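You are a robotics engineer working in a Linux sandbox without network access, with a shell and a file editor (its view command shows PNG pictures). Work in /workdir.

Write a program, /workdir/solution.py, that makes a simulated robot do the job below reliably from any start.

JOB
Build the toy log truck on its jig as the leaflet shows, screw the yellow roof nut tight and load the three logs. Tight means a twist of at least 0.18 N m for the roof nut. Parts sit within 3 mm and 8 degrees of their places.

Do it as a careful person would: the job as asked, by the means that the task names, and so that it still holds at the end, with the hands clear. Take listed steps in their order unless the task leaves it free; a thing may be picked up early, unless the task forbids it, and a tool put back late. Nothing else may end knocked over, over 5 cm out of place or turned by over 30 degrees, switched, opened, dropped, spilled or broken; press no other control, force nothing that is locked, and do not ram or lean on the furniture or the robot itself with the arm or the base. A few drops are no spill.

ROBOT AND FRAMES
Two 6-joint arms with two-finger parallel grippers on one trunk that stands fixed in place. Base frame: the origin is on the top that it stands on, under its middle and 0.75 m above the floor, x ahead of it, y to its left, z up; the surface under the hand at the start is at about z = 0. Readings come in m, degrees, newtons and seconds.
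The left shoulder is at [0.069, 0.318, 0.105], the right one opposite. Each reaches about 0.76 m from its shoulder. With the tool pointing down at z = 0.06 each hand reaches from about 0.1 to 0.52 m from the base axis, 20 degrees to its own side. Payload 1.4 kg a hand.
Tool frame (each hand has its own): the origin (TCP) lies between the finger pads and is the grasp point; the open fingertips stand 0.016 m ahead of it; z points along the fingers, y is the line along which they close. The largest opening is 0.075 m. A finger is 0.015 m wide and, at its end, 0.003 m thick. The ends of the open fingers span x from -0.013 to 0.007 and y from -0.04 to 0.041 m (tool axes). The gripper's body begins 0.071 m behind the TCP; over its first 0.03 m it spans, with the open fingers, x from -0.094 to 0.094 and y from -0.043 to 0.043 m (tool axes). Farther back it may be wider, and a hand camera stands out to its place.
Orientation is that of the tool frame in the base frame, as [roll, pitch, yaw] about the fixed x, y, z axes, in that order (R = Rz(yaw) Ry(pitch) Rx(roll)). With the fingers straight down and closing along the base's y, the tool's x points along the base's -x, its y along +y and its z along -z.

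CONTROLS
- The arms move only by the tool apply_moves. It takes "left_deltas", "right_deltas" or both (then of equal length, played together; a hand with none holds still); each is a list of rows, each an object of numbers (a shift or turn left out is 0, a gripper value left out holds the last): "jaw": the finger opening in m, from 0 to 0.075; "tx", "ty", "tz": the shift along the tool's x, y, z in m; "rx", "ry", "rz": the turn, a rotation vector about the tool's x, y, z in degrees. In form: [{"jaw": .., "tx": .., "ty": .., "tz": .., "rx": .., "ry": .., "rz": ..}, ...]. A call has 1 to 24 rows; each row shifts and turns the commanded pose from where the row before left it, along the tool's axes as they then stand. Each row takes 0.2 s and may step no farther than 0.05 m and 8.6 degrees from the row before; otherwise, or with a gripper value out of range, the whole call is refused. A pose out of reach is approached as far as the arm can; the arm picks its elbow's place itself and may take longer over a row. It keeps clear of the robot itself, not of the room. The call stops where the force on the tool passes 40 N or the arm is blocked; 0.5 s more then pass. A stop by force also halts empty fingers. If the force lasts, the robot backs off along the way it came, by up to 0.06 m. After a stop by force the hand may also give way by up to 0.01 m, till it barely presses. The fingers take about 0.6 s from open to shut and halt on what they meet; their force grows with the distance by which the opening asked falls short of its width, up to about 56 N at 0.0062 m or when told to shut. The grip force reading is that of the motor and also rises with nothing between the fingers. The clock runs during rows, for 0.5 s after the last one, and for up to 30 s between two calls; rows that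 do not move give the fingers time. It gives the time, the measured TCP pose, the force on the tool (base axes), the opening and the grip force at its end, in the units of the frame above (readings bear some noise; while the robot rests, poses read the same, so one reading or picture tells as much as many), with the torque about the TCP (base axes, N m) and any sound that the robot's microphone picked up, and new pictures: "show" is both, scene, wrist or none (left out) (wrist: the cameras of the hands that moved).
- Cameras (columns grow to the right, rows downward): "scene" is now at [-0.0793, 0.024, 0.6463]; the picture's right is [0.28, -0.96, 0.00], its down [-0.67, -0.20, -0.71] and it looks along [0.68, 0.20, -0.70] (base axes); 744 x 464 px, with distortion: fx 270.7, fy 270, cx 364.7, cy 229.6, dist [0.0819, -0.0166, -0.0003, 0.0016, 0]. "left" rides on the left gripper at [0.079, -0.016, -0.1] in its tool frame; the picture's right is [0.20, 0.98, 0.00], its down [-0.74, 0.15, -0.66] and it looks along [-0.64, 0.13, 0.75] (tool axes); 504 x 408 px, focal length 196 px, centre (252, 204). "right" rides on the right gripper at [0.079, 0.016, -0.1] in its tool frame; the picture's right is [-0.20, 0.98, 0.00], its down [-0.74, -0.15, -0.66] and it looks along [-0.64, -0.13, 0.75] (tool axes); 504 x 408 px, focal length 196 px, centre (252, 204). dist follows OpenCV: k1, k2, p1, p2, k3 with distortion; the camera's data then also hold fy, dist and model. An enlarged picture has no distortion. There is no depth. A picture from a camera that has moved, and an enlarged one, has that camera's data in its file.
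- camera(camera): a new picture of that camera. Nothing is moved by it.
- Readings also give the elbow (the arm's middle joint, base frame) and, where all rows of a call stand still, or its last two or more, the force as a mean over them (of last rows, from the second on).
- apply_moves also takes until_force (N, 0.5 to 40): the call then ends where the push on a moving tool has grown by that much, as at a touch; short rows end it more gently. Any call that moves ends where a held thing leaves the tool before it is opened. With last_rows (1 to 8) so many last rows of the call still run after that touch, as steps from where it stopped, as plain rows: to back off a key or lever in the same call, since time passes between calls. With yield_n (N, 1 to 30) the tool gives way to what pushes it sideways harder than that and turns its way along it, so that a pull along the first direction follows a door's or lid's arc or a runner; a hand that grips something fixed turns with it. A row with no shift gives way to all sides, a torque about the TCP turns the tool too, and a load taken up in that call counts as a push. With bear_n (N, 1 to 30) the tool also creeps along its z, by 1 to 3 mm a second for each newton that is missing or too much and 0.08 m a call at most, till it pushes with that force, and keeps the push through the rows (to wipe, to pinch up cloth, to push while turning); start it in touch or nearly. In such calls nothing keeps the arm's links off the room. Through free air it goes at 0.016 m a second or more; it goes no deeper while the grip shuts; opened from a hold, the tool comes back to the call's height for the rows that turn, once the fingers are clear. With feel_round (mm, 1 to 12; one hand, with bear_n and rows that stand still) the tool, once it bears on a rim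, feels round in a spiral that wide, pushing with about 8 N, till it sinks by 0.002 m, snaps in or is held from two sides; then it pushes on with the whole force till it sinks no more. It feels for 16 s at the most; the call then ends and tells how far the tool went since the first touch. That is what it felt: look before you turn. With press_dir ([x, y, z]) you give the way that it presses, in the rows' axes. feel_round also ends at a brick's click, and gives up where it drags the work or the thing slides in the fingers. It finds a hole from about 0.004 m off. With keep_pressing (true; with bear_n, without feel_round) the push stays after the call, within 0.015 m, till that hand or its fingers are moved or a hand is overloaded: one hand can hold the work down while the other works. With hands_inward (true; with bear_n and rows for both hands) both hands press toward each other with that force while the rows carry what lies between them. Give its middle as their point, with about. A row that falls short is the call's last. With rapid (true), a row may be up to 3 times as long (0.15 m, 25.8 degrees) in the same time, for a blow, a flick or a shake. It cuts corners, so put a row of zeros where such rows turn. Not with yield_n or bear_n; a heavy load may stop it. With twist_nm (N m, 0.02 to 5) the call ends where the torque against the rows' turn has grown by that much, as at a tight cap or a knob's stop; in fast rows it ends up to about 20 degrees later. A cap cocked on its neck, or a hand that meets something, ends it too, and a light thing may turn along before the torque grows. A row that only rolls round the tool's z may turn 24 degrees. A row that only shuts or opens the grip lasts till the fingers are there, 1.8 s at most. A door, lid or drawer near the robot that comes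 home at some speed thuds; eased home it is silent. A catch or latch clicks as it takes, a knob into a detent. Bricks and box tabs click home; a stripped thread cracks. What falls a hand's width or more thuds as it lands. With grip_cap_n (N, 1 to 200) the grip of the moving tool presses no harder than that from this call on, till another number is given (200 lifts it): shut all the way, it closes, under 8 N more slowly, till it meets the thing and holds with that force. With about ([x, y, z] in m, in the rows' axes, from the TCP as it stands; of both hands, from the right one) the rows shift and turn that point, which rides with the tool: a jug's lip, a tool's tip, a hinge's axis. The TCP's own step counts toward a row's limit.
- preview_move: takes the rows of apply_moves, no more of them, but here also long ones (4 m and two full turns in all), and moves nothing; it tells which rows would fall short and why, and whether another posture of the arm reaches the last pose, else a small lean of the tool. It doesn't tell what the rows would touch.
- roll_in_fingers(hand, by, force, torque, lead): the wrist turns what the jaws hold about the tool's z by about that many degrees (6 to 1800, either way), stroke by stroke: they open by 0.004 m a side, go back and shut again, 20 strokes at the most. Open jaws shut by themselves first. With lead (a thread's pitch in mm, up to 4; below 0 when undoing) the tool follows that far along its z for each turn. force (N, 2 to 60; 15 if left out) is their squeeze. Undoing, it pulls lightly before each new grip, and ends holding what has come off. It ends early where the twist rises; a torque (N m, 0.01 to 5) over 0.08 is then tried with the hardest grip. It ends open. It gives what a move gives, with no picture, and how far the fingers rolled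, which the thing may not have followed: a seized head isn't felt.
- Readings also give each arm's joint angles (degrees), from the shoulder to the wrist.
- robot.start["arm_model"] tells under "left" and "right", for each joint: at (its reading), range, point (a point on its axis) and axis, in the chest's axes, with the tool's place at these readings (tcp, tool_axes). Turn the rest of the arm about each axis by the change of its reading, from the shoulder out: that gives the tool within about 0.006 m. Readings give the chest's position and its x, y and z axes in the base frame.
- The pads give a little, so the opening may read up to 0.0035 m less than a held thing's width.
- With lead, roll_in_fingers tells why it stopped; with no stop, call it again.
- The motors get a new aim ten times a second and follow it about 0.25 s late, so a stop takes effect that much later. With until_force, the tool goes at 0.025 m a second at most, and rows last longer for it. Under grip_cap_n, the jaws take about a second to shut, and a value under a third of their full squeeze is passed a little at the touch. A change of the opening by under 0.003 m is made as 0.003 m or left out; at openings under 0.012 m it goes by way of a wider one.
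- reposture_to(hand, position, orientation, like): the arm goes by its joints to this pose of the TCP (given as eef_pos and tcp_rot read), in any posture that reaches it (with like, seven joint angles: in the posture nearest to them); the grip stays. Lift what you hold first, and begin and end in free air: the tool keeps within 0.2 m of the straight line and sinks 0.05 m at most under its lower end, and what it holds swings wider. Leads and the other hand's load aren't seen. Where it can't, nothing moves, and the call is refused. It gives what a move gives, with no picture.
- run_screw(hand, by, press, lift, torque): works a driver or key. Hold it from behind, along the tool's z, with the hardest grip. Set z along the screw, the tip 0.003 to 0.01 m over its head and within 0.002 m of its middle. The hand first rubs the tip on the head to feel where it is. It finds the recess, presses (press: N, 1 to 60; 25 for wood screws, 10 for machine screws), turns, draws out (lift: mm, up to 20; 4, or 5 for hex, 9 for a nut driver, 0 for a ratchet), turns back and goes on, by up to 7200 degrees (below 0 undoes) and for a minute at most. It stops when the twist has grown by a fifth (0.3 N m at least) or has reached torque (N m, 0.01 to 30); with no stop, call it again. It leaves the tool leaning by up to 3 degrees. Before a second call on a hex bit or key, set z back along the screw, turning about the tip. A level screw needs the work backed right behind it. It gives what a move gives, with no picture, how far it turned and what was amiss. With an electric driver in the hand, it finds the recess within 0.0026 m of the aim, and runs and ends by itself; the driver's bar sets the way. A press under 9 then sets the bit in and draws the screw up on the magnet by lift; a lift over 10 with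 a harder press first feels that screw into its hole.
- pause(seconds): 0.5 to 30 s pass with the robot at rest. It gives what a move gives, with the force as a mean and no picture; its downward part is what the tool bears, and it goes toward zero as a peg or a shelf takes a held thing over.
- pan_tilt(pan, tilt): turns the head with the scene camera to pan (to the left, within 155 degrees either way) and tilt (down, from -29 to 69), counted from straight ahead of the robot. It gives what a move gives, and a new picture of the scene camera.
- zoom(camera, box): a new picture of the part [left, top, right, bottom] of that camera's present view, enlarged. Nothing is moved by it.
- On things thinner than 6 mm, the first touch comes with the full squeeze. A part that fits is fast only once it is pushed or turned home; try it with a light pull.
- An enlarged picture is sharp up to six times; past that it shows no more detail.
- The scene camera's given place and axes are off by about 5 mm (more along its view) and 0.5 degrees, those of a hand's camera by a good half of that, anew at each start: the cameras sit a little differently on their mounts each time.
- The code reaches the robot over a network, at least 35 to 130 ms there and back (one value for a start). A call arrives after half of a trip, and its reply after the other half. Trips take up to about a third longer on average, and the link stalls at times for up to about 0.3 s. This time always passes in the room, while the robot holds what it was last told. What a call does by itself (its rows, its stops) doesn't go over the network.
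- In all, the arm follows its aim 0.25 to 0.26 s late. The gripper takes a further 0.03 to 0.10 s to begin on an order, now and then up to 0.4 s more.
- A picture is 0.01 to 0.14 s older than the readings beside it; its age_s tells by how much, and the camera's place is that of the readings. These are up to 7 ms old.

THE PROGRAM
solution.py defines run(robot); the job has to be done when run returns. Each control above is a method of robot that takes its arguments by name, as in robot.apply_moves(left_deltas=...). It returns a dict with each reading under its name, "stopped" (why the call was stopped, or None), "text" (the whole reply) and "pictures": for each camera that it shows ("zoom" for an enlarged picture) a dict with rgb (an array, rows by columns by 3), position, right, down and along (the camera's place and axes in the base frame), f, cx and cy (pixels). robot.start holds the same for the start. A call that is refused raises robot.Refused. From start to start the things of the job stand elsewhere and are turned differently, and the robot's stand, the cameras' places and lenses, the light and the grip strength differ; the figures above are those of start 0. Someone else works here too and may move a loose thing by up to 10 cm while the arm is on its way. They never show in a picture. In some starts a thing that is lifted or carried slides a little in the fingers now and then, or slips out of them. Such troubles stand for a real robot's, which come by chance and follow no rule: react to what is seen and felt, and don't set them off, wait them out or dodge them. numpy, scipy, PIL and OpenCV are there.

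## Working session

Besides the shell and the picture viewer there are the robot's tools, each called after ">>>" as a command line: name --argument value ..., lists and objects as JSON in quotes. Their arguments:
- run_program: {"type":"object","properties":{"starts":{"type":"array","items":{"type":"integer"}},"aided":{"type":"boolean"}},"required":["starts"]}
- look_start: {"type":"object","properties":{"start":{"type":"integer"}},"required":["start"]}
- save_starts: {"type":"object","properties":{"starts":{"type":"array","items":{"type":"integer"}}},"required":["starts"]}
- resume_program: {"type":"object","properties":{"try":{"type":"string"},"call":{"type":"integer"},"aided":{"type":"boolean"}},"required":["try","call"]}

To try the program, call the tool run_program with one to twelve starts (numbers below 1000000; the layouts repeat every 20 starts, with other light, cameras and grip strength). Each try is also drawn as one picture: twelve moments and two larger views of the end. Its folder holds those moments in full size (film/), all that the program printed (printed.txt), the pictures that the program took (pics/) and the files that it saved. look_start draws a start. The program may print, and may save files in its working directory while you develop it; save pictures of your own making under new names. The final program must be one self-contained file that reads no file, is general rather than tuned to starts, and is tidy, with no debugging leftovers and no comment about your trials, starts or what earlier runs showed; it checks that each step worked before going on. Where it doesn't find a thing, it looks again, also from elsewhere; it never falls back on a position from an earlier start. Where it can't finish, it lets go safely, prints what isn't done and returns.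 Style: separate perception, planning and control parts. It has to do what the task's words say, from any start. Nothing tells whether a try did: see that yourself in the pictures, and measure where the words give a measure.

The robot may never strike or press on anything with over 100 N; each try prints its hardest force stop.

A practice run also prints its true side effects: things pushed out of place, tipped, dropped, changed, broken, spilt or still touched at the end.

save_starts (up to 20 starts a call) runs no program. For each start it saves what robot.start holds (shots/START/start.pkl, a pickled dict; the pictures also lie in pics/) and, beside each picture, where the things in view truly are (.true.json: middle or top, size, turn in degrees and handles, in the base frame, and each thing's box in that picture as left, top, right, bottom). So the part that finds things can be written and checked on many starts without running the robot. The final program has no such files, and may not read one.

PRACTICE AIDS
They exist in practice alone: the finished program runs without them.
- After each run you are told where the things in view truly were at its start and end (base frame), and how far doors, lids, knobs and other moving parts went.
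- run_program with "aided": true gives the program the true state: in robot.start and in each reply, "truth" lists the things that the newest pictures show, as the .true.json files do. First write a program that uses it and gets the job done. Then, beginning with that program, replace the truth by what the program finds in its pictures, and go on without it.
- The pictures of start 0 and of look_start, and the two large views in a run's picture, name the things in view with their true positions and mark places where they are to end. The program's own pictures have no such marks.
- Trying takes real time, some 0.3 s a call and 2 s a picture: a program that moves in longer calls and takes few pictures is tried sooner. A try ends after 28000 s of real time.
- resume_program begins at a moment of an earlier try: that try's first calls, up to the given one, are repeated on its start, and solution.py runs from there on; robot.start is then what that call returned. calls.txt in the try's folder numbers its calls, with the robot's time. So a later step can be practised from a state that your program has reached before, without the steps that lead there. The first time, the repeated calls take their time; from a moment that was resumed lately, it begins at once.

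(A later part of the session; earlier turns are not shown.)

```bash
cd /workdir; cat src/i_planner.py src/j_arm.py
```

```text
# ======================================================================================================
# Planning: grasps, and ways for the hand
# ======================================================================================================

LIFT = 40 * MM
TAKING_ROOM, LEAVING_ROOM = 7.5 * MM, 3.0 * MM
GRIP_DEPTHS = {2.0: 0.0, 6.0: 0.1, 9.0: 0.3, 11.0: 0.8, 12.5: 2.0}
JOINT_MARGIN = 4 * DEG


class Mishap(Exception):
    """A step did not work out."""


@dataclass(eq=False)
class Grasp:
    """The tool's pose in the frame of the thing that it holds, and the point between the pads."""
    tool: np.ndarray
    point: np.ndarray
    width: float
    cost: float

    def opening(self, room):
        return round(float(np.clip(self.width + 2 * room, 0.014, 0.075)), 3)

    def turned(self, symmetry):
        return Grasp(symmetry @ self.tool, transform(symmetry, self.point), self.width, self.cost)

    def slid(self, thing):
        """The grasp as it is now that the held thing has slid and turned between the pads."""
        planned = inverse(self.tool)
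        step = difference(thing.kind.twin(thing.pose, planned), planned) * (1, 0, 1, 0, 1, 0)
        return Grasp(inverse(nudged(planned, step)), self.point, self.width, 0.0)


@lru_cache(maxsize=None)
def grasps_of(kind):
    grasps, angles = [], np.arange(0, 360, 10 if len(kind.symmetries) >= ROUND else 3) * DEG
    for grip, sign, (depth, cost) in itertools.product(kind.grips, (-1, 1), GRIP_DEPTHS.items()):
        closing, point = sign * grip.closing, np.multiply(grip.point, MM)
        ways = [rotation(closing * angle) @ np.roll(closing, 1) for angle in angles]
        for along in ways if grip.along is None else [grip.along]:
            axes = np.column_stack([cross(closing, along), closing, along])
            tool = frame(point + axes @ (grip.inset, 0, -depth) * MM, axes)
            grasps.append(Grasp(tool, point, grip.width * MM, grip.cost + cost))
    return grasps


@lru_cache(maxsize=None)
def fits_between_pads(kind, grasp):
    return gap(hand_shape(round(grasp.width + 1.5 * MM, 4)), grasp.tool, [(kind.shape, np.eye(4))], MM) > 0


class Station:
    """A pose at which a thing is taken or left, with the cost of each grasp there in each of the thing's symmetries.

    The costs begin as lower bounds, and take in collisions and sight only as the search comes to them.
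    """

    def __init__(self, bench, thing, grasps, pose, room=TAKING_ROOM, lift=LIFT, most_lean=75 * DEG):
        self.bench, self.thing, self.grasps, self.pose, self.room, self.lift = bench, thing, grasps, pose, room, lift
        tools = pose @ np.array(thing.kind.symmetries) @ np.array([grasp.tool for grasp in self.grasps])[:, None]
        lean = np.arccos(np.clip(-tools[..., 2, 2], -1, 1))
        possible = lean < most_lean
        tools, hand = tools[possible], hand_shape(self.grasps[0].opening(room))
        outermost = hand.points[ConvexHull(hand.points).vertices]
        floor = (tools[:, 2, :3] @ outermost.T).min(1) + tools[:, 2, 3] - bench.level(pose[:3, 3])
        joints, lifted = (bench.hand.joints_for(raised(tools, height)) for height in (0, 0.75 * lift))
        margin = np.minimum(bench.kinematics.margin(joints), bench.kinematics.margin(lifted))
        costs = ((lean[possible] / 0.6) ** 2 + (joints[:, 5] / 3) ** 2
                 + np.maximum(1.5 - margin / (10 * DEG), 0) + np.maximum(1 - floor / (3 * MM), 0))
        for failed in bench.shunned:
            apart = np.sum((tools - failed)[:, :3, 3] ** 2, 1) / 0.02 ** 2 + np.sum((tools - failed)[:, :3, :3] ** 2, (1, 2)) / 0.4
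            costs += 0.7 * np.exp(-apart)
        self.costs = np.full(lean.shape, np.inf, np.float32)
        self.costs[possible] = np.where((margin > JOINT_MARGIN) & (floor > 0), costs, np.inf)
        self.costs += np.float32([[grasp.cost / 2] for grasp in self.grasps])
        self.checked = np.zeros(lean.shape, bool)
        self.least, self.doubt = self.costs.min(1), 0.0

    def best(self, index):
        return self.grasps[index].turned(self.thing.kind.symmetries[self.costs[index].argmin()])

    def confirm(self, index):
        """Whether a grasp's least cost was final. If not it is worked out, and the hope for the others sinks a little."""
        entry = index, self.costs[index].argmin()
        if self.checked[entry]:
            return True
        self.checked[entry] = True
        if fits_between_pads(self.thing.kind, self.grasps[index]):
            self.costs[entry] += self.surroundings_cost(self.best(index)) - self.doubt
        else:
            self.costs[index] = np.inf
        if np.isfinite(self.costs[entry]):
            self.doubt += 0.015
            self.costs[~self.checked] += 0.015
        self.least = self.costs.min(1)
        return False

    def surroundings_cost(self, grasp):
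        """What a grasp loses by passing close to other things, and by their hiding the thing from the hand camera."""
        bench, shape, hand = self.bench, self.thing.shape, hand_shape(grasp.opening(self.room))
        tool, bodies, room = self.pose @ grasp.tool, bench.obstacles(self.thing), 8 * MM
        for height in np.linspace(0, self.lift, 3 + int(self.lift / 0.04)):
            pose = raised(tool, height)
            room = gap(hand, pose, bodies + bench.own_limbs(pose), room)
            if room < 1.2 * MM or gap(hand, pose, [(shape, self.pose), *bench.ground()], MM) < 0:
                return np.inf
        points, eye = transform(self.pose, shape.probes[::3]), transform(tool, bench.mount[:3, 3])
        hidden = np.any([other.hides(transform(inverse(pose), points), transform(inverse(pose), eye))
                         for other, pose in bodies], 0)
        return (1 - room / (8 * MM)) * 2 + hidden.mean() * 2


class InHand:
    """Stands for the station of a thing that is already held, by the first of the grasps."""

    def __init__(self, grasps):
        self.grasps, self.least = grasps, np.r_[0, np.full(len(grasps) - 1, np.inf)]

    def best(self, index):
        return self.grasps[index]

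    def confirm(self, _):
        return True


@dataclass
class Transfer:
    """How a thing is taken, and the hand's pose where it is left: on its seat, or on the mat to be taken anew."""
    grasp: Grasp
    hand: np.ndarray
    destination: np.ndarray
    direct: bool

    @classmethod
    def of(cls, take, leave, index, direct):
        return cls(take.best(index), leave.pose @ leave.best(index).tool, leave.pose, direct)


def cheapest_chain(start, layers, goal):
    """The cheapest hops from start to goal through one (leave, take, cost) of each layer: (take, leave, grasp index)."""
    while True:
        holding, choices = goal.least, []
        for layer in reversed(layers):
            onward = np.array([take.least for _, take, _ in layer]) + holding
            totals = np.array([leave.least + cost for leave, _, cost in layer]) + onward.min(1)[:, None]
            choices.insert(0, (totals.argmin(0), onward.argmin(1)))
            holding = totals.min(0)
        take, index, hops = start, (start.least + holding).argmin(), []
        if not np.isfinite(start.least[index] + holding[index]):
            return None
        for layer, (stop_for, grasp_after) in zip(layers, choices):
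            hops.append((take, layer[stop_for[index]][0], index))
            take, index = layer[stop_for[index]][1], grasp_after[stop_for[index]]
        hops.append((take, goal, index))
        if all([station.confirm(index) for take, leave, index in hops for station in (take, leave)]):
            return hops


class Planner:
    def __init__(self, bench):
        self.bench, self.kinematics = bench, bench.kinematics

    def seat_station(self, thing, seat, grasps):
        return Station(self.bench, thing, grasps, raised(self.bench.seat_pose(seat), seat.drop * MM), LEAVING_ROOM,
                       (seat.gates[0] - seat.drop + 10) * MM, (15 if seat.screwed else 75) * DEG)

    def transfer(self, thing, seat, held_by=None):
        """The next hop that brings a thing to its seat, by way of up to two stops on the mat if need be."""
        grasps = ([held_by] if held_by else []) + grasps_of(thing.kind)
        start = InHand(grasps) if held_by else Station(self.bench, thing, grasps, thing.world())
        goal = self.seat_station(thing, seat, grasps)
        hops = cheapest_chain(start, [], goal)
        if hops is None:
            stops = self.stops(thing, grasps)
            hops = stops and (cheapest_chain(start, [stops], goal) or cheapest_chain(start, [stops, stops], goal))
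        if not hops:
            raise Mishap(f"no way is found to bring the {seat.name} from where it is to its place")
        return Transfer.of(*hops[0], direct=len(hops) == 1)

    def grip_in_place(self, thing, seat):
        """How the hand can hold a thing that is on its seat."""
        station = self.seat_station(thing, seat, grasps_of(thing.kind))
        hops = cheapest_chain(station, [], station)
        if hops is None:
            raise Mishap(f"the {seat.name} cannot be gripped in its place")
        return Transfer.of(*hops[0], direct=True)

    def setting_down(self, thing, grasp):
        """A way to be rid of a held thing at a free spot: in a steady rest if there is one, else as it hangs."""
        stops = self.stops(thing, [grasp])
        hops = stops and cheapest_chain(InHand([grasp]), [stops], InHand([grasp]))
        if hops:
            return Transfer.of(*hops[0], direct=False)
        spot, hand, base = self.free_spot(thing), self.bench.hand.pose, self.kinematics.base
        hand = turned_about(hand, base, Z * angle_about(Z, thing.middle() - base, spot - base))
        middle = transform(hand @ thing.pose, thing.shape.middle)
        hand = shifted(hand, np.r_[spot[:2] - middle[:2], spot[2] - self.lowest(hand)])
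        return Transfer(grasp, hand, hand @ thing.pose, False)

    def free_spot(self, thing):
        """The place on the mat with the most room round it, within easy reach."""
        bench = self.bench
        x, y = (np.arange(-size / 2 + 50, size / 2 - 49, 20) * MM for size in MAT_SIZE)
        spots = transform(bench.one(MAT).pose, [(*spot, MAT_TOP * MM) for spot in itertools.product(x, y)])
        points = np.vstack([transform(pose, shape.probes[::5]) for shape, pose in bench.obstacles(thing)])
        room = np.linalg.norm(spots[:, None, :2] - points[:, :2], axis=2).min(1)
        reach = np.linalg.norm((spots - self.kinematics.base)[:, :2], axis=1)
        return spots[np.argmax(np.minimum(room, thing.shape.radius + 0.09) - 0.5 * np.maximum(np.abs(reach - 0.32) - 0.04, 0))]

    def stops(self, thing, grasps):
        """(leave, take, cost) for each steady way to put a thing down at a free spot."""
        bench, shape, spot, stops = self.bench, thing.shape, self.free_spot(thing), []
        for rest in (rest for rest in thing.kind.rests if rest.period or rest.forgives):
            for yaw in np.arange(0, max(rest.period, 1), 30) * DEG:
                pose = rest.pose(0, 0, spot[2], yaw)
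                pose = shifted(pose, (spot - transform(pose, shape.middle)) * (1, 1, 0))
                if gap(shape, pose, bench.obstacles(thing)) < 12 * MM:
                    continue
                take = Station(bench, thing, grasps, pose)
                stops.append((take, take, 0.0))
                for way in np.arange(0, 360, 90 if rest.period else 30) * DEG if rest.forgives else ():
                    leaning = nudged(pose, np.r_[0, 0, 0, rotation(Z * (yaw + way)) @ X * rest.forgives * DEG])
                    leaning = raised(leaning, spot[2] - transform(leaning, shape.points)[:, 2].min())
                    stops.append((Station(bench, thing, grasps, leaning), take, 1.0))
        return stops

    def reachable(self, poses, margin=DEG):
        return self.kinematics.margin(self.bench.hand.joints_for(np.asarray(poses))) > margin

    def leaned(self, pose, pivot, margin):
        """The pose with the fingers leaning outward, about a point, as far as the joints need to keep a margin."""
        axis = cross(unit((pose[:3, 3] - self.kinematics.base) * (1, 1, 0)), Z)
        poses = np.array([turned_about(pose, pivot, axis * lean * DEG) for lean in (*range(9), *range(9, 60, 3))])
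        return poses[np.argmax(self.reachable(poses, margin))]

    def lifted(self, pose, height):
        """The pose at a height, unless it is higher already."""
        pose = raised(pose, max(height - pose[2, 3], 0))
        return self.leaned(pose, pose[:3, 3], JOINT_MARGIN)

    def line(self, start, end):
        step = difference(end, start)
        count = int(np.linalg.norm(step[:3]) / 0.012 + np.linalg.norm(step[3:]) / (6 * DEG)) + 1
        return [nudged(start, step * share) for share in np.arange(1, count + 1) / count]

    def swing(self, start, end):
        """Poses along which all joints turn evenly."""
        first, last = self.bench.hand.joints_for(start), self.bench.hand.joints_for(end)
        count = int(np.abs(last - first) @ (0.35, 0.3, 0.3, 0.1, 0.1, 0.12) / 0.014) + 1
        return [self.bench.hand.pose_at(first + (last - first) * share) for share in np.arange(1, count + 1) / count]

    def room(self, pose, limit):
        """The room round the hand and what it holds."""
        bench, held = self.bench, self.bench.held()
        bodies = bench.obstacles(held) + bench.own_limbs(pose) + bench.ground()
        limit = gap(hand_shape(round(bench.opening, 3)), pose, bodies, limit)
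        return limit if held is None else gap(held.shape, pose @ held.pose, bodies, limit)

    def lowest(self, pose):
        """The height of the lowest point of the hand and what it holds."""
        held = self.bench.held()
        bodies = [(hand_shape(0.075), pose)] + ([] if held is None else [(held.shape, pose @ held.pose)])
        return min(transform(body_pose, shape.points)[:, 2].min() for shape, body_pose in bodies)

    def stroke(self, pose, point):
        """How far the hand can turn from a pose about the upright through a point: (clockwise, anticlockwise)."""
        limits = []
        for way in (-1, 1):
            angles = way * np.arange(0, 120, 4) * DEG
            poses = np.array([turned_about(raised(pose, 2 * MM), point, Z * angle) for angle in angles])
            limits.append(angles[max(np.cumprod(self.reachable(poses, JOINT_MARGIN)).sum() - 1, 0)])
        return limits

    def way_up(self, rise):
        start = self.bench.hand.pose
        return [self.lifted(start, start[2, 3] + height) for height in np.linspace(0, rise, 5)[1:]]

    def route(self, goal):
        """Poses that lead the hand to a goal: up, across and down. It crosses above things that it may not know of."""
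        start = self.bench.hand.pose
        step = difference(goal, start)
        if np.linalg.norm(step[:2]) < 10 * MM and np.linalg.norm(step[3:]) < 12 * DEG:
            return self.line(start, goal)
        unknown = 0.085 if self.bench.one(CHASSIS) else 0.15
        first_room, last_room = (self.room(pose, 0.012) - 1.5 * MM for pose in (start, goal))
        for wanted, height in itertools.product((0.018, 0.009, 0.003), np.arange(0.1, 0.32, 0.015)):
            first, last = self.lifted(start, height), self.lifted(goal, height)
            up, down = self.line(start, first), self.line(last, goal)
            if min(self.lowest(first), self.lowest(last)) > unknown and self.reachable([first, last, *down]).all():
                across = self.swing(first, last)
                legs = (across, wanted), (up, min(first_room, wanted)), (down, min(last_room, wanted))
                if all(self.room(pose, need) >= need for poses, need in legs for pose in poses):
                    return up + across + down
        raise Mishap("the hand has no free way")


# ======================================================================================================
# Control: the working arm
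# ======================================================================================================

class Arm:
    """Brings the true hand to poses. `aim` is the commanded pose, which the soft joints trail by droop and friction."""
    FRICTION = 0.17 * DEG

    def __init__(self, robot, bench):
        self.robot, self.bench, self.hand, self.kinematics = robot, bench, bench.hand, bench.kinematics
        self.reply, self.aim, self.droop = robot.start, tool_reading(robot.start), np.zeros(6)

    def _note(self, reply):
        self.reply, self.bench.opening = reply, reply["left_width"]
        self.bench.belief.move_hand(self.hand, tool_reading(reply))

    def _rows(self, aims, smooth):
        """Rows that pass through the aims; if `smooth`, those that one row can span are skipped."""
        def span(aim):
            length, angle = distance(aim, last)
            return max(length / 0.035, angle / (8.4 * DEG))

        rows, last = [], self.aim
        for aim, following in zip(aims, [*aims[1:], None]):
            if smooth and following is not None and span(following) < 1:
                continue
            count = int(span(aim)) + 1
            step = difference(aim, last) / count
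            for _ in range(count):
                local = step.reshape(2, 3) @ last[:3, :3]
                rows.append(dict(zip(("tx", "ty", "tz", "rx", "ry", "rz"), np.r_[local[0], local[1] / DEG].tolist())))
                last = nudged(last, step)
        return rows + [{}]

    def _play(self, joint_aims, smooth, **options):
        """Commands the joints through a series of angles. Any stop but one by a twist that was asked for is a mishap."""
        if self.kinematics.margin(joint_aims).min() < -5 * DEG:
            raise Mishap("a pose is out of reach")
        aims = [self.kinematics.forward(joints) for joints in joint_aims]
        rows = self._rows(aims, smooth)
        for first in range(0, len(rows), 24):
            self._note(self.robot.apply_moves(left_deltas=rows[first:first + 24], **options))
            if self.reply["stopped"] or "out of reach" in self.reply["text"]:
                self.aim = tool_reading(self.reply)
                if "torque" in (self.reply["stopped"] or ""):
                    return
                raise Mishap(f"the arm was stopped ({self.reply['stopped'] or 'out of reach'})")
        self.aim = aims[-1]

    def follow(self, poses, free=True, smooth=True, **options):
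        """Moves through true hand poses in one go, learning the droop if in free air: the step still missing."""
        joints = np.array([self.hand.joints, *(self.hand.joints_for(pose) for pose in poses)])
        aims = joints[1:] + self.droop
        aims[-1] += self.FRICTION * np.tanh((joints[-1] - joints[-2]) / (0.2 * DEG))
        self._play(aims, smooth, **options)
        if free:
            trust = min(0.25 + np.abs(joints[-1] - joints[0]).max() / (30 * DEG), 0.75)
            self.droop += trust * np.clip(joints[-1] - self.hand.joints, -DEG / 2, DEG / 2)
        return difference(poses[-1], self.hand.pose)

    def settle(self, pose, tolerance=0.8 * MM, tries=3):
        """Corrects in free air until the hand is at a pose."""
        for _ in range(tries):
            length, angle = distance(pose, self.hand.pose)
            if length < tolerance and angle < 0.5 * DEG:
                break
            self.follow([pose])

    def lower(self, pose, stride, give):
        """Comes straight down onto a pose in strides, till the hand stays back by more than `give`: the lag."""
        drop, lag = self.hand.pose[2, 3] - pose[2, 3], 0.0
        for height in np.linspace(drop, 0, max(int(drop / stride), 0) + 2)[1:]:
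            lag = -self.follow([raised(pose, height)], free=False)[2]
            if lag > give:
                return lag + height
        return lag

    def wiggle(self, pose, sway):
        """Comes down onto a pose while circling and twisting a little, which eases a part over the bevel of its hole."""
        poses, start = [], difference(self.hand.pose, pose)
        for share in np.linspace(0, 1, 24)[1:]:
            phase, size = 6 * np.pi * share, sway * min(1, 6 * share, 6 * (1 - share))
            circling = np.array([np.cos(phase), np.sin(phase), 0, 0, 0, 8 * np.sin(phase * 2 / 3)])
            poses.append(nudged(pose, start * max(1 - share / 0.7, 0) + size * circling))
        self.follow(poses, free=False, smooth=False)

    def ease(self, pose):
        """Stops pressing: commands a pose at the height that the hand has."""
        self.follow([raised(pose, self.hand.pose[2, 3] - pose[2, 3])], free=False)

    def twist(self):
        """The torque with which the hand turns clockwise, seen from above."""
        return self.reply["left_moment"][2]

    def jaw(self, opening):
        if opening == 0 or abs(opening - self.bench.opening) > 2 * MM:
            self._note(self.robot.apply_moves(left_deltas=[{"jaw": float(opening)}]))
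```

```bash
cd /workdir; cat src/d_parts.py src/e_detect.py
```

```text
# ======================================================================================================
# The kit: each part's x points to the truck's front and its z up; round parts lie along their z
# ======================================================================================================

MAT_SIZE, MAT_TOP, JIG_HEIGHT, RACK_TOP = (350.0, 920.0), 11.0, 14.0, 12.0
GROOVES = (-93.0, -33.0, 92.0)
POST_X, POST_TOP, PEG_X, PEG_TOP = 42.0, 109.0, 112.0, 48.0
CHASSIS_TOP, AXLE_HEIGHT = 18.0, 11.0
DECK_X, DECK_TOP, LOAD_X, STAKE_DEPTH = 1.0, 16.0, -63.0, 13.4
STAKE_HOLES = [(x, y) for x in (-21.0, -105.0) for y in (22.8, -22.8)]
HOOD_SOCKET_X, HOOD_HOLE_X, HOOD_TOP = 12.0, -7.8, 28.4
CAB_SHOULDER, BOSS_TOP, ROOF_TOP, STACK_PEG = 52.0, 64.1, 15.0, 12.0
HOLE, UNDERCUT, NUT_LOBES = 4.3, 1.7, 12


def mat_shape():
    x, y = np.outer(MAT_SIZE, (-0.5, 0.5))
    return Shape().solid(block(x, y, (0, MAT_TOP)), "mat", edges=False).marking(rectangle(x, y, MAT_TOP), Z, "mat")


def leaflet_shape():
    sheet = [(x, y, z) for x, z in ((0, 0), (151, 262), (190, 0)) for y in (-210, 210)]
    return Shape().solid(sheet, "white", edges=False).marking([sheet[i] for i in (0, 1, 3, 2)], (-0.87, 0, 0.5), "white")


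def rack_shape():
    return Shape().solid(block((-125, 125), (-11, 11), (0, RACK_TOP)), "pine")


def jig_shape():
    """The blocks round the chassis, in the chassis's frame."""
    shape, heights = Shape(), (-JIG_HEIGHT, 11)
    for way in (-1, 1):
        shape.solid(block((7, 52), (30 * way, 38 * way), heights), "pine")
        shape.solid(block((126 * way, 134 * way), (-21, 21), heights), "pine")
    return shape


def chassis_shape():
    shape, sides = Shape(), (-28, 28)
    ends = [-124] + [x + side * 4.33 for x in GROOVES for side in (-1, 1)] + [124]
    for span in zip(ends[::2], ends[1::2]):
        shape.solid(block(span, sides, (0, CHASSIS_TOP), 2), "brown")
    shape.solid(block((-123, 123), sides, (0, 7)), "brown", edges=False)
    for x in GROOVES:
        shape.marking(rectangle((x - 4.33, x + 4.33), sides, 7), Z, "brown")
    shape.solid(turned([(3.9, CHASSIS_TOP), (3.9, POST_TOP - 1.2), (2.7, POST_TOP)], POST_X), "steel")
    return shape.solid(block((PEG_X - 6, PEG_X + 6), (-6, 6), (CHASSIS_TOP, PEG_TOP), 1.6), "brown")


def deck_shape():
    shape = Shape().solid(block((-129, 129), (-30, 30), (UNDERCUT, DECK_TOP)), "wood")
    shape.marking(square(6.35, DECK_TOP, PEG_X - DECK_X), Z, "wood")
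    for x, y in STAKE_HOLES + [(POST_X - DECK_X, 0)]:
        shape.marking(circle(HOLE, DECK_TOP, x, y), Z, "wood")
    return shape


def hood_shape():
    side = [(-29.1, 23, UNDERCUT), (29.1, 23, UNDERCUT), (29.1, 23, 20.2), (25.9, 23, 24.5), (-29.1, 23, 24.5),
            (-29.1, 19.6, HOOD_TOP), (22.9, 19.6, HOOD_TOP)]
    shape = Shape().solid([(x, way * y, z) for x, y, z in side for way in (-1, 1)], "green")
    shape.marking(circle(HOLE, HOOD_TOP, HOOD_HOLE_X), Z, "green")
    front = [circle(3.5, 0, y, 12.5, 16) for y in (-16.6, 16.6)] + [rectangle((-11.1, 11.1), (4.5, 19.2), 0)]
    for patch in front:
        shape.marking([(29.3, y, z) for y, z, _ in patch], X, "green")
    return shape


def cab_shape():
    shape = Shape().solid(block((-27, 27), (-27, 27), (2, CAB_SHOULDER)), "green")
    shape.solid(block((-8.9, 8.9), (-8.9, 8.9), (CAB_SHOULDER, BOSS_TOP), 1.7), "wood")
    shape.marking(circle(HOLE, BOSS_TOP), Z, "wood")
    window = [(27.2, y, z) for y, z, _ in rectangle((-19.2, 19.2), (27.9, 46.4), 0)]
    for quarters in range(4):
        shape.marking(quarter_turn(window, quarters), quarter_turn(X, quarters), "green")
    return shape


def roof_shape():
    shape = Shape().solid(block((-28.8, 28.8), (-28.8, 28.8), (UNDERCUT, ROOF_TOP), 1.4), "orange")
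    return shape.marking(square(9.35, ROOF_TOP), Z, "orange")


def nut_shape():
    shape = Shape(0.5).solid(turned([(14.5, 0), (14.5, 17.8), (11, 20.4), (5.5, 22)]), "shaded yellow", crease=60)
    return shape.marking(circle(6.3, 0), -Z, "shaded yellow")


def stack_shape():
    shape = Shape().solid(turned([(2.3, 0), (3.9, 2), (3.9, STACK_PEG)]), "black")
    shape.solid(turned([(7, STACK_PEG), (7, 34)]), "black")
    return shape.solid(turned([(7, 34), (9.5, 40), (9.5, 44)]), "black")


def stake_shape():
    return Shape().solid(turned([(2.5, 0), (3.95, 2.3), (3.95, 53.7), (2.5, 56)]), "glossy red")


def log_shape():
    return Shape().solid(turned([(8, -62), (9, -61), (9, 61), (8, 62)]), "log")


def wheels_shape():
    shape = Shape().solid(turned([(3.95, -31.1), (3.95, 31.1)]), "wood")
    for way in (-1, 1):
        tyre = [(20.6, 31.1 * way), (23.9, 34.1 * way), (23.9, 43.1 * way), (20.6, 46.1 * way)]
        shape.solid(turned(tyre, corners=48), "black").marking(circle(13.1, 46.3 * way), way * Z, "black")
    return shape


@dataclass(eq=False)
class Rest:
    """A way to lie on a level surface; it looks the same again after a turn by `period` degrees.

    Let go while it leans by up to `forgives` degrees, the thing still falls into this rest.
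    """
    axes: np.ndarray
    height: float
    period: float = 360
    forgives: float = 0
    rarity: float = 0.0

    def pose(self, x, y, level, yaw):
        return frame((x, y, level + self.height * MM), rotation(Z * yaw) @ self.axes)


@dataclass(eq=False)
class Grip:
    """Where the pads can close: a point in millimetres, the direction of closing, and the width there.

    The fingers may come from any side, unless `along` gives their direction. A thing that can roll
    between the pads is taken `inset` millimetres farther from their edge.
    """
    point: tuple
    closing: np.ndarray
    width: float
    cost: float = 0.0
    along: np.ndarray = None
    inset: float = 0.0


@dataclass(eq=False)
class Kind:
    """A sort of thing. It is spotted by its main paint, which covers the solids `spotted`."""
    name: str
    shape: Shape
    paint: str
    rests: list
    grips: list = field(default_factory=list)
    count: int = 1
    symmetries: list = field(default_factory=lambda: [np.eye(4)])
    spotted: slice = field(default_factory=lambda: slice(None))

    def __post_init__(self):
        for rest in self.rests[1:]:
            rest.rarity = 0.08

    def twin(self, pose, like):
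        """Of the poses in which the thing looks as it does at `pose`, the one turned most like another."""
        twin = max((pose @ symmetry for symmetry in self.symmetries), key=lambda twin: np.sum((twin * like)[:3, :3]))
        if len(self.symmetries) >= ROUND:
            twin[:3, :3] = rotation_between(like[:3, 2], twin[:3, 2]) @ like[:3, :3]
        return twin


def spins(count, flip_height=None):
    """Turns about z, and if asked the same again end over end."""
    turns = [turn(Z, 2 * np.pi * step / count) for step in range(count)]
    if flip_height is not None:
        turns += [spin @ frame((0, 0, 2 * flip_height * MM), FLIPPED) for spin in turns]
    return turns


ROUND = 36
UPRIGHT, FLIPPED = np.eye(3), rotation(X * np.pi)
ON_SIDE = {way: rotation(axis * np.pi / 2) for way, axis in {"+y": -X, "-y": X, "+x": Y, "-x": -Y}.items()}

TABLE = Shape().solid(block((-100, 800), (-600, 1100), (-20, 0)), "wood")
TRUNK = Shape().solid(block((-200, 20), (-60, 60), (0, 600)), "white")
MAT = Kind("mat", mat_shape(), "mat", [Rest(UPRIGHT, 0, 180)])
LEAFLET = Kind("leaflet", leaflet_shape(), "white", [Rest(UPRIGHT, -MAT_TOP)])
RACK = Kind("stake rack", rack_shape(), "pine", [Rest(UPRIGHT, 0, 180)], symmetries=spins(2))
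CHASSIS = Kind("chassis", chassis_shape(), "brown", [Rest(UPRIGHT, JIG_HEIGHT)], spotted=slice(4))
JIG = Kind("jig", jig_shape(), "pine", [])
WHEELS = Kind("wheel set", wheels_shape(), "black", [Rest(ON_SIDE["+x"], 24, 180, 30), Rest(UPRIGHT, 46, 0)],
              [Grip((15, 0, 38.6), Z, 15, along=-X), Grip((0, 0, 38.6), Y, 47.8, 1.5)], 3, spins(ROUND, 0), slice(1, 2))
DECK = Kind("deck", deck_shape(), "wood", [Rest(UPRIGHT, 0)],
            [Grip((x, 0, 9), Y, 60, abs(x) / 20) for x in (0, 5, 10, 16)])
HOOD = Kind("hood", hood_shape(), "green",
            [Rest(UPRIGHT, 0, 360, 30), *(Rest(ON_SIDE[side], 23 if "y" in side else 29) for side in ON_SIDE)],
            [Grip((0, 0, 15), Y, 46), Grip((0, 0, 13), X, 58.2, 0.3)])
CAB = Kind("cab", cab_shape(), "green", [Rest(UPRIGHT, 0, 90, 30), Rest(ON_SIDE["+x"], 27)],
           [Grip((0, 0, 42), Y, 54), Grip((0, 0, 32), Y, 54, 0.2)], 1, spins(4), slice(1))
ROOF = Kind("roof", roof_shape(), "orange", [Rest(UPRIGHT, 0, 90, 30)],
            [Grip((x, 0, 10.5), Y, 57.6, x / 20) for x in (0, 10, 19)], 1, spins(4))
NUT = Kind("roof nut", nut_shape(), "yellow", [Rest(UPRIGHT, 0, 0, 30), Rest(ON_SIDE["+x"], 14.5)],
           [Grip((0, 0, 10), Y, 29, inset=3)], 1, spins(ROUND))
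STACK = Kind("exhaust stack", stack_shape(), "black",
             [Rest(UPRIGHT, 0, 0), Rest(rotation(Y * 83 * DEG), 4, 360, 30), Rest(FLIPPED, 44, 0)],
             [Grip((0, 0, 42), Y, 19), Grip((0, 0, 25), Y, 14)], 1, spins(ROUND))
STAKE = Kind("stake", stake_shape(), "red", [Rest(UPRIGHT, 0, 0), Rest(ON_SIDE["+x"], 4, 180)],
             [Grip((0, 0, 46), Y, 7.9), Grip((0, 0, 36), Y, 7.9, 0.3)], 4, spins(ROUND, 28))
LOG = Kind("log", log_shape(), "log", [Rest(ON_SIDE["+x"], 9, 180)],
           [Grip((0, 0, z), Y, 18, z / 20) for z in (0, 10, 20)], 3, spins(ROUND, 0))


@dataclass(eq=False)
class Seat:
    """A part's place on the truck, as a pose in the frame of the part `base`.

    On its way down the part must be in line at the heights `gates`, and it is let go at the height `drop`.
    Its point `lead` is the one that is held up if it misses.
    """
    name: str
    kind: Kind
    base: Kind
    place: tuple
    gates: tuple
    axes: np.ndarray = field(default_factory=lambda: UPRIGHT)
    drop: float = 0.0
    lead: tuple = (0, 0, 0)
    screwed: bool = False

    @property
    def pose(self):
        return frame(np.multiply(self.place, MM), self.axes)


def leaflet_steps():
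    """The seats in the leaflet's order; the chassis already lies in the jig."""
    deck_top = CHASSIS_TOP + DECK_TOP
    roof_top = deck_top + CAB_SHOULDER + ROOF_TOP
    return [
        *(Seat(f"{which} wheel set", WHEELS, CHASSIS, (x, 0, AXLE_HEIGHT), (11,), ON_SIDE["+y"])
          for which, x in zip(("rear", "middle", "front"), GROOVES)),
        Seat("deck", DECK, CHASSIS, (DECK_X, 0, CHASSIS_TOP), (POST_TOP - CHASSIS_TOP, PEG_TOP - CHASSIS_TOP),
             lead=(PEG_X - DECK_X, 0, 0)),
        Seat("hood", HOOD, CHASSIS, (PEG_X - HOOD_SOCKET_X, 0, deck_top), (PEG_TOP - deck_top,)),
        Seat("cab", CAB, CHASSIS, (POST_X, 0, deck_top), (POST_TOP - deck_top, HOOD_TOP)),
        Seat("roof", ROOF, CAB, (0, 0, CAB_SHOULDER), (BOSS_TOP - CAB_SHOULDER,)),
        Seat("roof nut", NUT, CHASSIS, (POST_X, 0, roof_top), (POST_TOP - roof_top,), screwed=True),
        Seat("exhaust stack", STACK, HOOD, (HOOD_HOLE_X, 0, HOOD_TOP - STACK_PEG), (STACK_PEG,)),
        *(Seat(f"stake {number}", STAKE, DECK, (x, y, DECK_TOP - STAKE_DEPTH), (STAKE_DEPTH,))
          for number, (x, y) in enumerate(STAKE_HOLES, 1)),
        *(Seat(f"log {number}", LOG, DECK, (LOAD_X, y, DECK_TOP + z), (49 - z,), ON_SIDE["+x"], drop)
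          for number, (y, z, drop) in enumerate(((9.2, 9, 0), (-9.2, 9, 14), (0, 24.5, 3)), 1)),
    ]


def finger_points(opening, way, rings):
    """Corners of a finger's cross-sections, each (z, least x, most x, inner y, outer y)."""
    return [(x, way * (y + opening / MM / 2), z) for z, x0, x1, y0, y1 in rings for x in (x0, x1) for y in (y0, y1)]


FINGER = ((13.5, -2.7, 7.8, -0.4, 3.0), (-4.0, -20.5, 7.8, 0.45, 4.6), (-40.0, -50.6, 7.8, 2.2, 18.9))
FINGER_ENVELOPE = ((16, -7, 8, 0, 3.2), (-6, -28, 8, 0.5, 5.6), (-30, -50, 8, 1.6, 16), (-50, -68, 8, 2.5, 25),
                   (-78, -94, 10, 2.5, 25))


def finger_shape(opening):
    """The fingers' outline as the hand camera sees it, in the tool frame."""
    shape = Shape()
    for way, first in itertools.product((-1, 1), range(len(FINGER) - 1)):
        shape.solid(finger_points(opening, way, FINGER[first:first + 2]), "black", crease=180)
    heights = shape.points[shape.pairs, 2]
    shape.keep_edges((np.ptp(heights, axis=1) > 0) | (heights[:, 0] > 0))
    return shape


@lru_cache(maxsize=None)
def hand_shape(opening, with_camera=True):
    """The room that the whole hand takes, in the tool frame."""
    shape = Shape()
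    for way, first in itertools.product((-1, 1), range(len(FINGER_ENVELOPE) - 1)):
        shape.solid(finger_points(opening, way, FINGER_ENVELOPE[first:first + 2]), "black")
    shape.solid(block((-94, 10), (-46, 46), (-92, -65)), "black")
    shape.solid(turned([(32, -92), (32, -200)], -44.5, corners=8), "black")
    if with_camera:
        shape.solid(block((-20, 70), (-21, 0), (-122, -96)), "black")
        shape.solid(block((64, 98), (-30, -2), (-120, -84)), "black")
    return shape


# ======================================================================================================
# Perception: finding things whose place is not known
# ======================================================================================================

RESTING = spread((15, 15, 0.3), (0.2, 0.2, 10))


def propped_up(view, shape, pose, bodies, screens):
    """Fits a thing that may lean on some of the bodies, beginning near a pose: the fit and its prior covariance."""
    tilt = min(0.4 / shape.radius, 20)
    for depth in (4, 2):
        lever = carry(pose[:3, 3] - transform(pose, shape.middle))
        prior = Fit(pose, lever @ spread((15, 15, depth), (tilt, tilt, 10)) @ lever.T)
        fit = align(view, shape, prior, screens)
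        pose = let_down(view, shape, fit.pose, bodies, 15 * MM)
    return refine(view, shape, Fit(pose, prior.spread), pose, screens), prior.spread


def let_down(view, shape, pose, bodies, lead):
    """Where a thing first meets one of the bodies as it comes along the line of sight from `lead` before a pose."""
    ray = unit(transform(pose, shape.middle) - view.pose[:3, 3])
    pose = shifted(pose, -lead * ray)
    for _ in range(25):
        room = gap(shape, pose, bodies)
        if room < 0.2 * MM:
            break
        pose = shifted(pose, room * ray)
    return pose


def find_mat(view):
    """The mat's pose and colour: the rectangle of its size that is bluest against the table round it."""
    cell, best = 4 * MM, (-np.inf,)
    grid = (np.mgrid[0:420, 0:420].transpose(1, 2, 0) - 210) * cell
    size = np.round(np.array(MAT_SIZE[::-1]) * MM / cell).astype(int)
    shades = tones(view.smooth)
    blueness = np.clip(np.median(shades[..., 1:].sum(2)) - shades[..., 1:].sum(2), -0.15, 0.45)
    for yaw in np.arange(-90, 90, 1.5) * DEG:
        plan = frame((0.35, 0.15, 0), rotation(Z * yaw))
        points = transform(plan, np.dstack([grid, np.full(grid.shape[:2], MAT_TOP * MM)]))
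        pixels, depths = view.project(points)
        seen = np.float32(view.contains(pixels) & (depths > 0))
        blue = cv2.remap(blueness, np.float32(pixels), None, cv2.INTER_LINEAR) * seen
        (inner, inner_count), (whole, whole_count) = (
            [cv2.boxFilter(image, -1, size + extra, normalize=False) for image in (blue, seen)] for extra in (0, 10))
        score = inner / size.prod() - (whole - inner + 0.3 * 500) / (whole_count - inner_count + 500)
        if score.max() > best[0]:
            middle = points[np.unravel_index(score.argmax(), score.shape)]
            best = score.max(), frame(middle * (1, 1, 0), plan[:3, :3])
    return (best[1], mat_colour(view, best[1], ())) if best[0] > 0.08 else None


def mat_colour(view, mat_pose, screens):
    """The bare mat's colour in a view, if enough of it shows."""
    points = view.on_level((np.mgrid[0:16, 0:12].reshape(2, -1).T + 0.5) / (16, 12) * view.size, MAT_TOP * MM)
    local = transform(inverse(mat_pose), points)
    points = points[np.all(np.abs(local[:, :2]) < np.array(MAT_SIZE) * MM / 2 - 0.015, 1) & (view.project(points)[1] > 0)]
    for shape, pose in screens:
        points = points[~shape.hides(transform(inverse(pose), points), transform(inverse(pose), view.pose[:3, 3]))]
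    if len(points) < 12:
        return None
    colours = view.read(view.project(points)[0])
    return np.median(colours[colours[:, 2] / colours[:, 0] >= np.median(colours[:, 2] / colours[:, 0])], 0)


def paint_blobs(view, paint, zone):
    """(middle, half size, area) of each patch of a paint within a mask."""
    likely = view.paint_map(list(PAINTS).index(paint))[MAP_BORDER:-MAP_BORDER, MAP_BORDER:-MAP_BORDER]
    mask = cv2.morphologyEx(np.uint8(likely > 0.6) & zone, cv2.MORPH_OPEN, np.ones((3, 3), np.uint8))
    stats = cv2.connectedComponentsWithStats(mask)[2][1:]
    return [(row[:2] + row[2:4] / 2, row[2:4].max() / 2, row[4]) for row in stats]


def paint_cover(view, kind, pose):
    """The share of a thing's silhouette that has its paint."""
    mask = view.silhouette(kind.shape.solids[kind.spotted], pose) > 0
    likely = view.paint_map(list(PAINTS).index(kind.paint))[MAP_BORDER:-MAP_BORDER, MAP_BORDER:-MAP_BORDER]
    return likely[mask].sum() / max(mask.sum(), 1)


def detect(view, kind, rest, level_at, zone, screens):
    """Fits of a kind, lying in one way on the mat or the table, to the patches of its paint."""
    painted = np.vstack([solid.points for solid in kind.shape.solids[kind.spotted]])
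    anchor = (painted.min(0) + painted.max(0)) / 2
    fits = []
    for middle, half_size, area in paint_blobs(view, kind.paint, zone):
        height = transform(rest.pose(0, 0, 0, 0), anchor)[2]
        level = level_at(view.on_level(middle, height + MAT_TOP * MM / 2))
        place = view.on_level(middle, height + level)
        if not 0.05 < view.project(place)[1] < 1.3:
            continue
        poses = [rest.pose(0, 0, level, yaw * DEG) for yaw in np.arange(0, max(rest.period, 1), 6)]
        poses = [shifted(pose, place - transform(pose, anchor)) for pose in poses]
        areas = [cv2.contourArea(cv2.convexHull(np.float32(view.project(transform(pose, painted))[0]))) for pose in poses]
        if not 0.3 * min(areas) < area < 4.5 * max(areas):
            continue
        factor = max(kind.shape.radius * view.scale(place) / 45, 1)
        coarse = view.reduced(factor)
        found = [slide(coarse, kind.shape, pose, RESTING, 0.7 * half_size / factor + 5) for pose in poses]
        found.sort(key=lambda item: -item[0])
        for score, pose in found[:5]:
            if score > max(0.15, 0.75 * found[0][0]):
                prior = Fit(pose, RESTING)
                fits.append(refine(view, kind.shape, prior, refine(coarse, kind.shape, prior, pose, screens).pose, screens))
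    return fits
```

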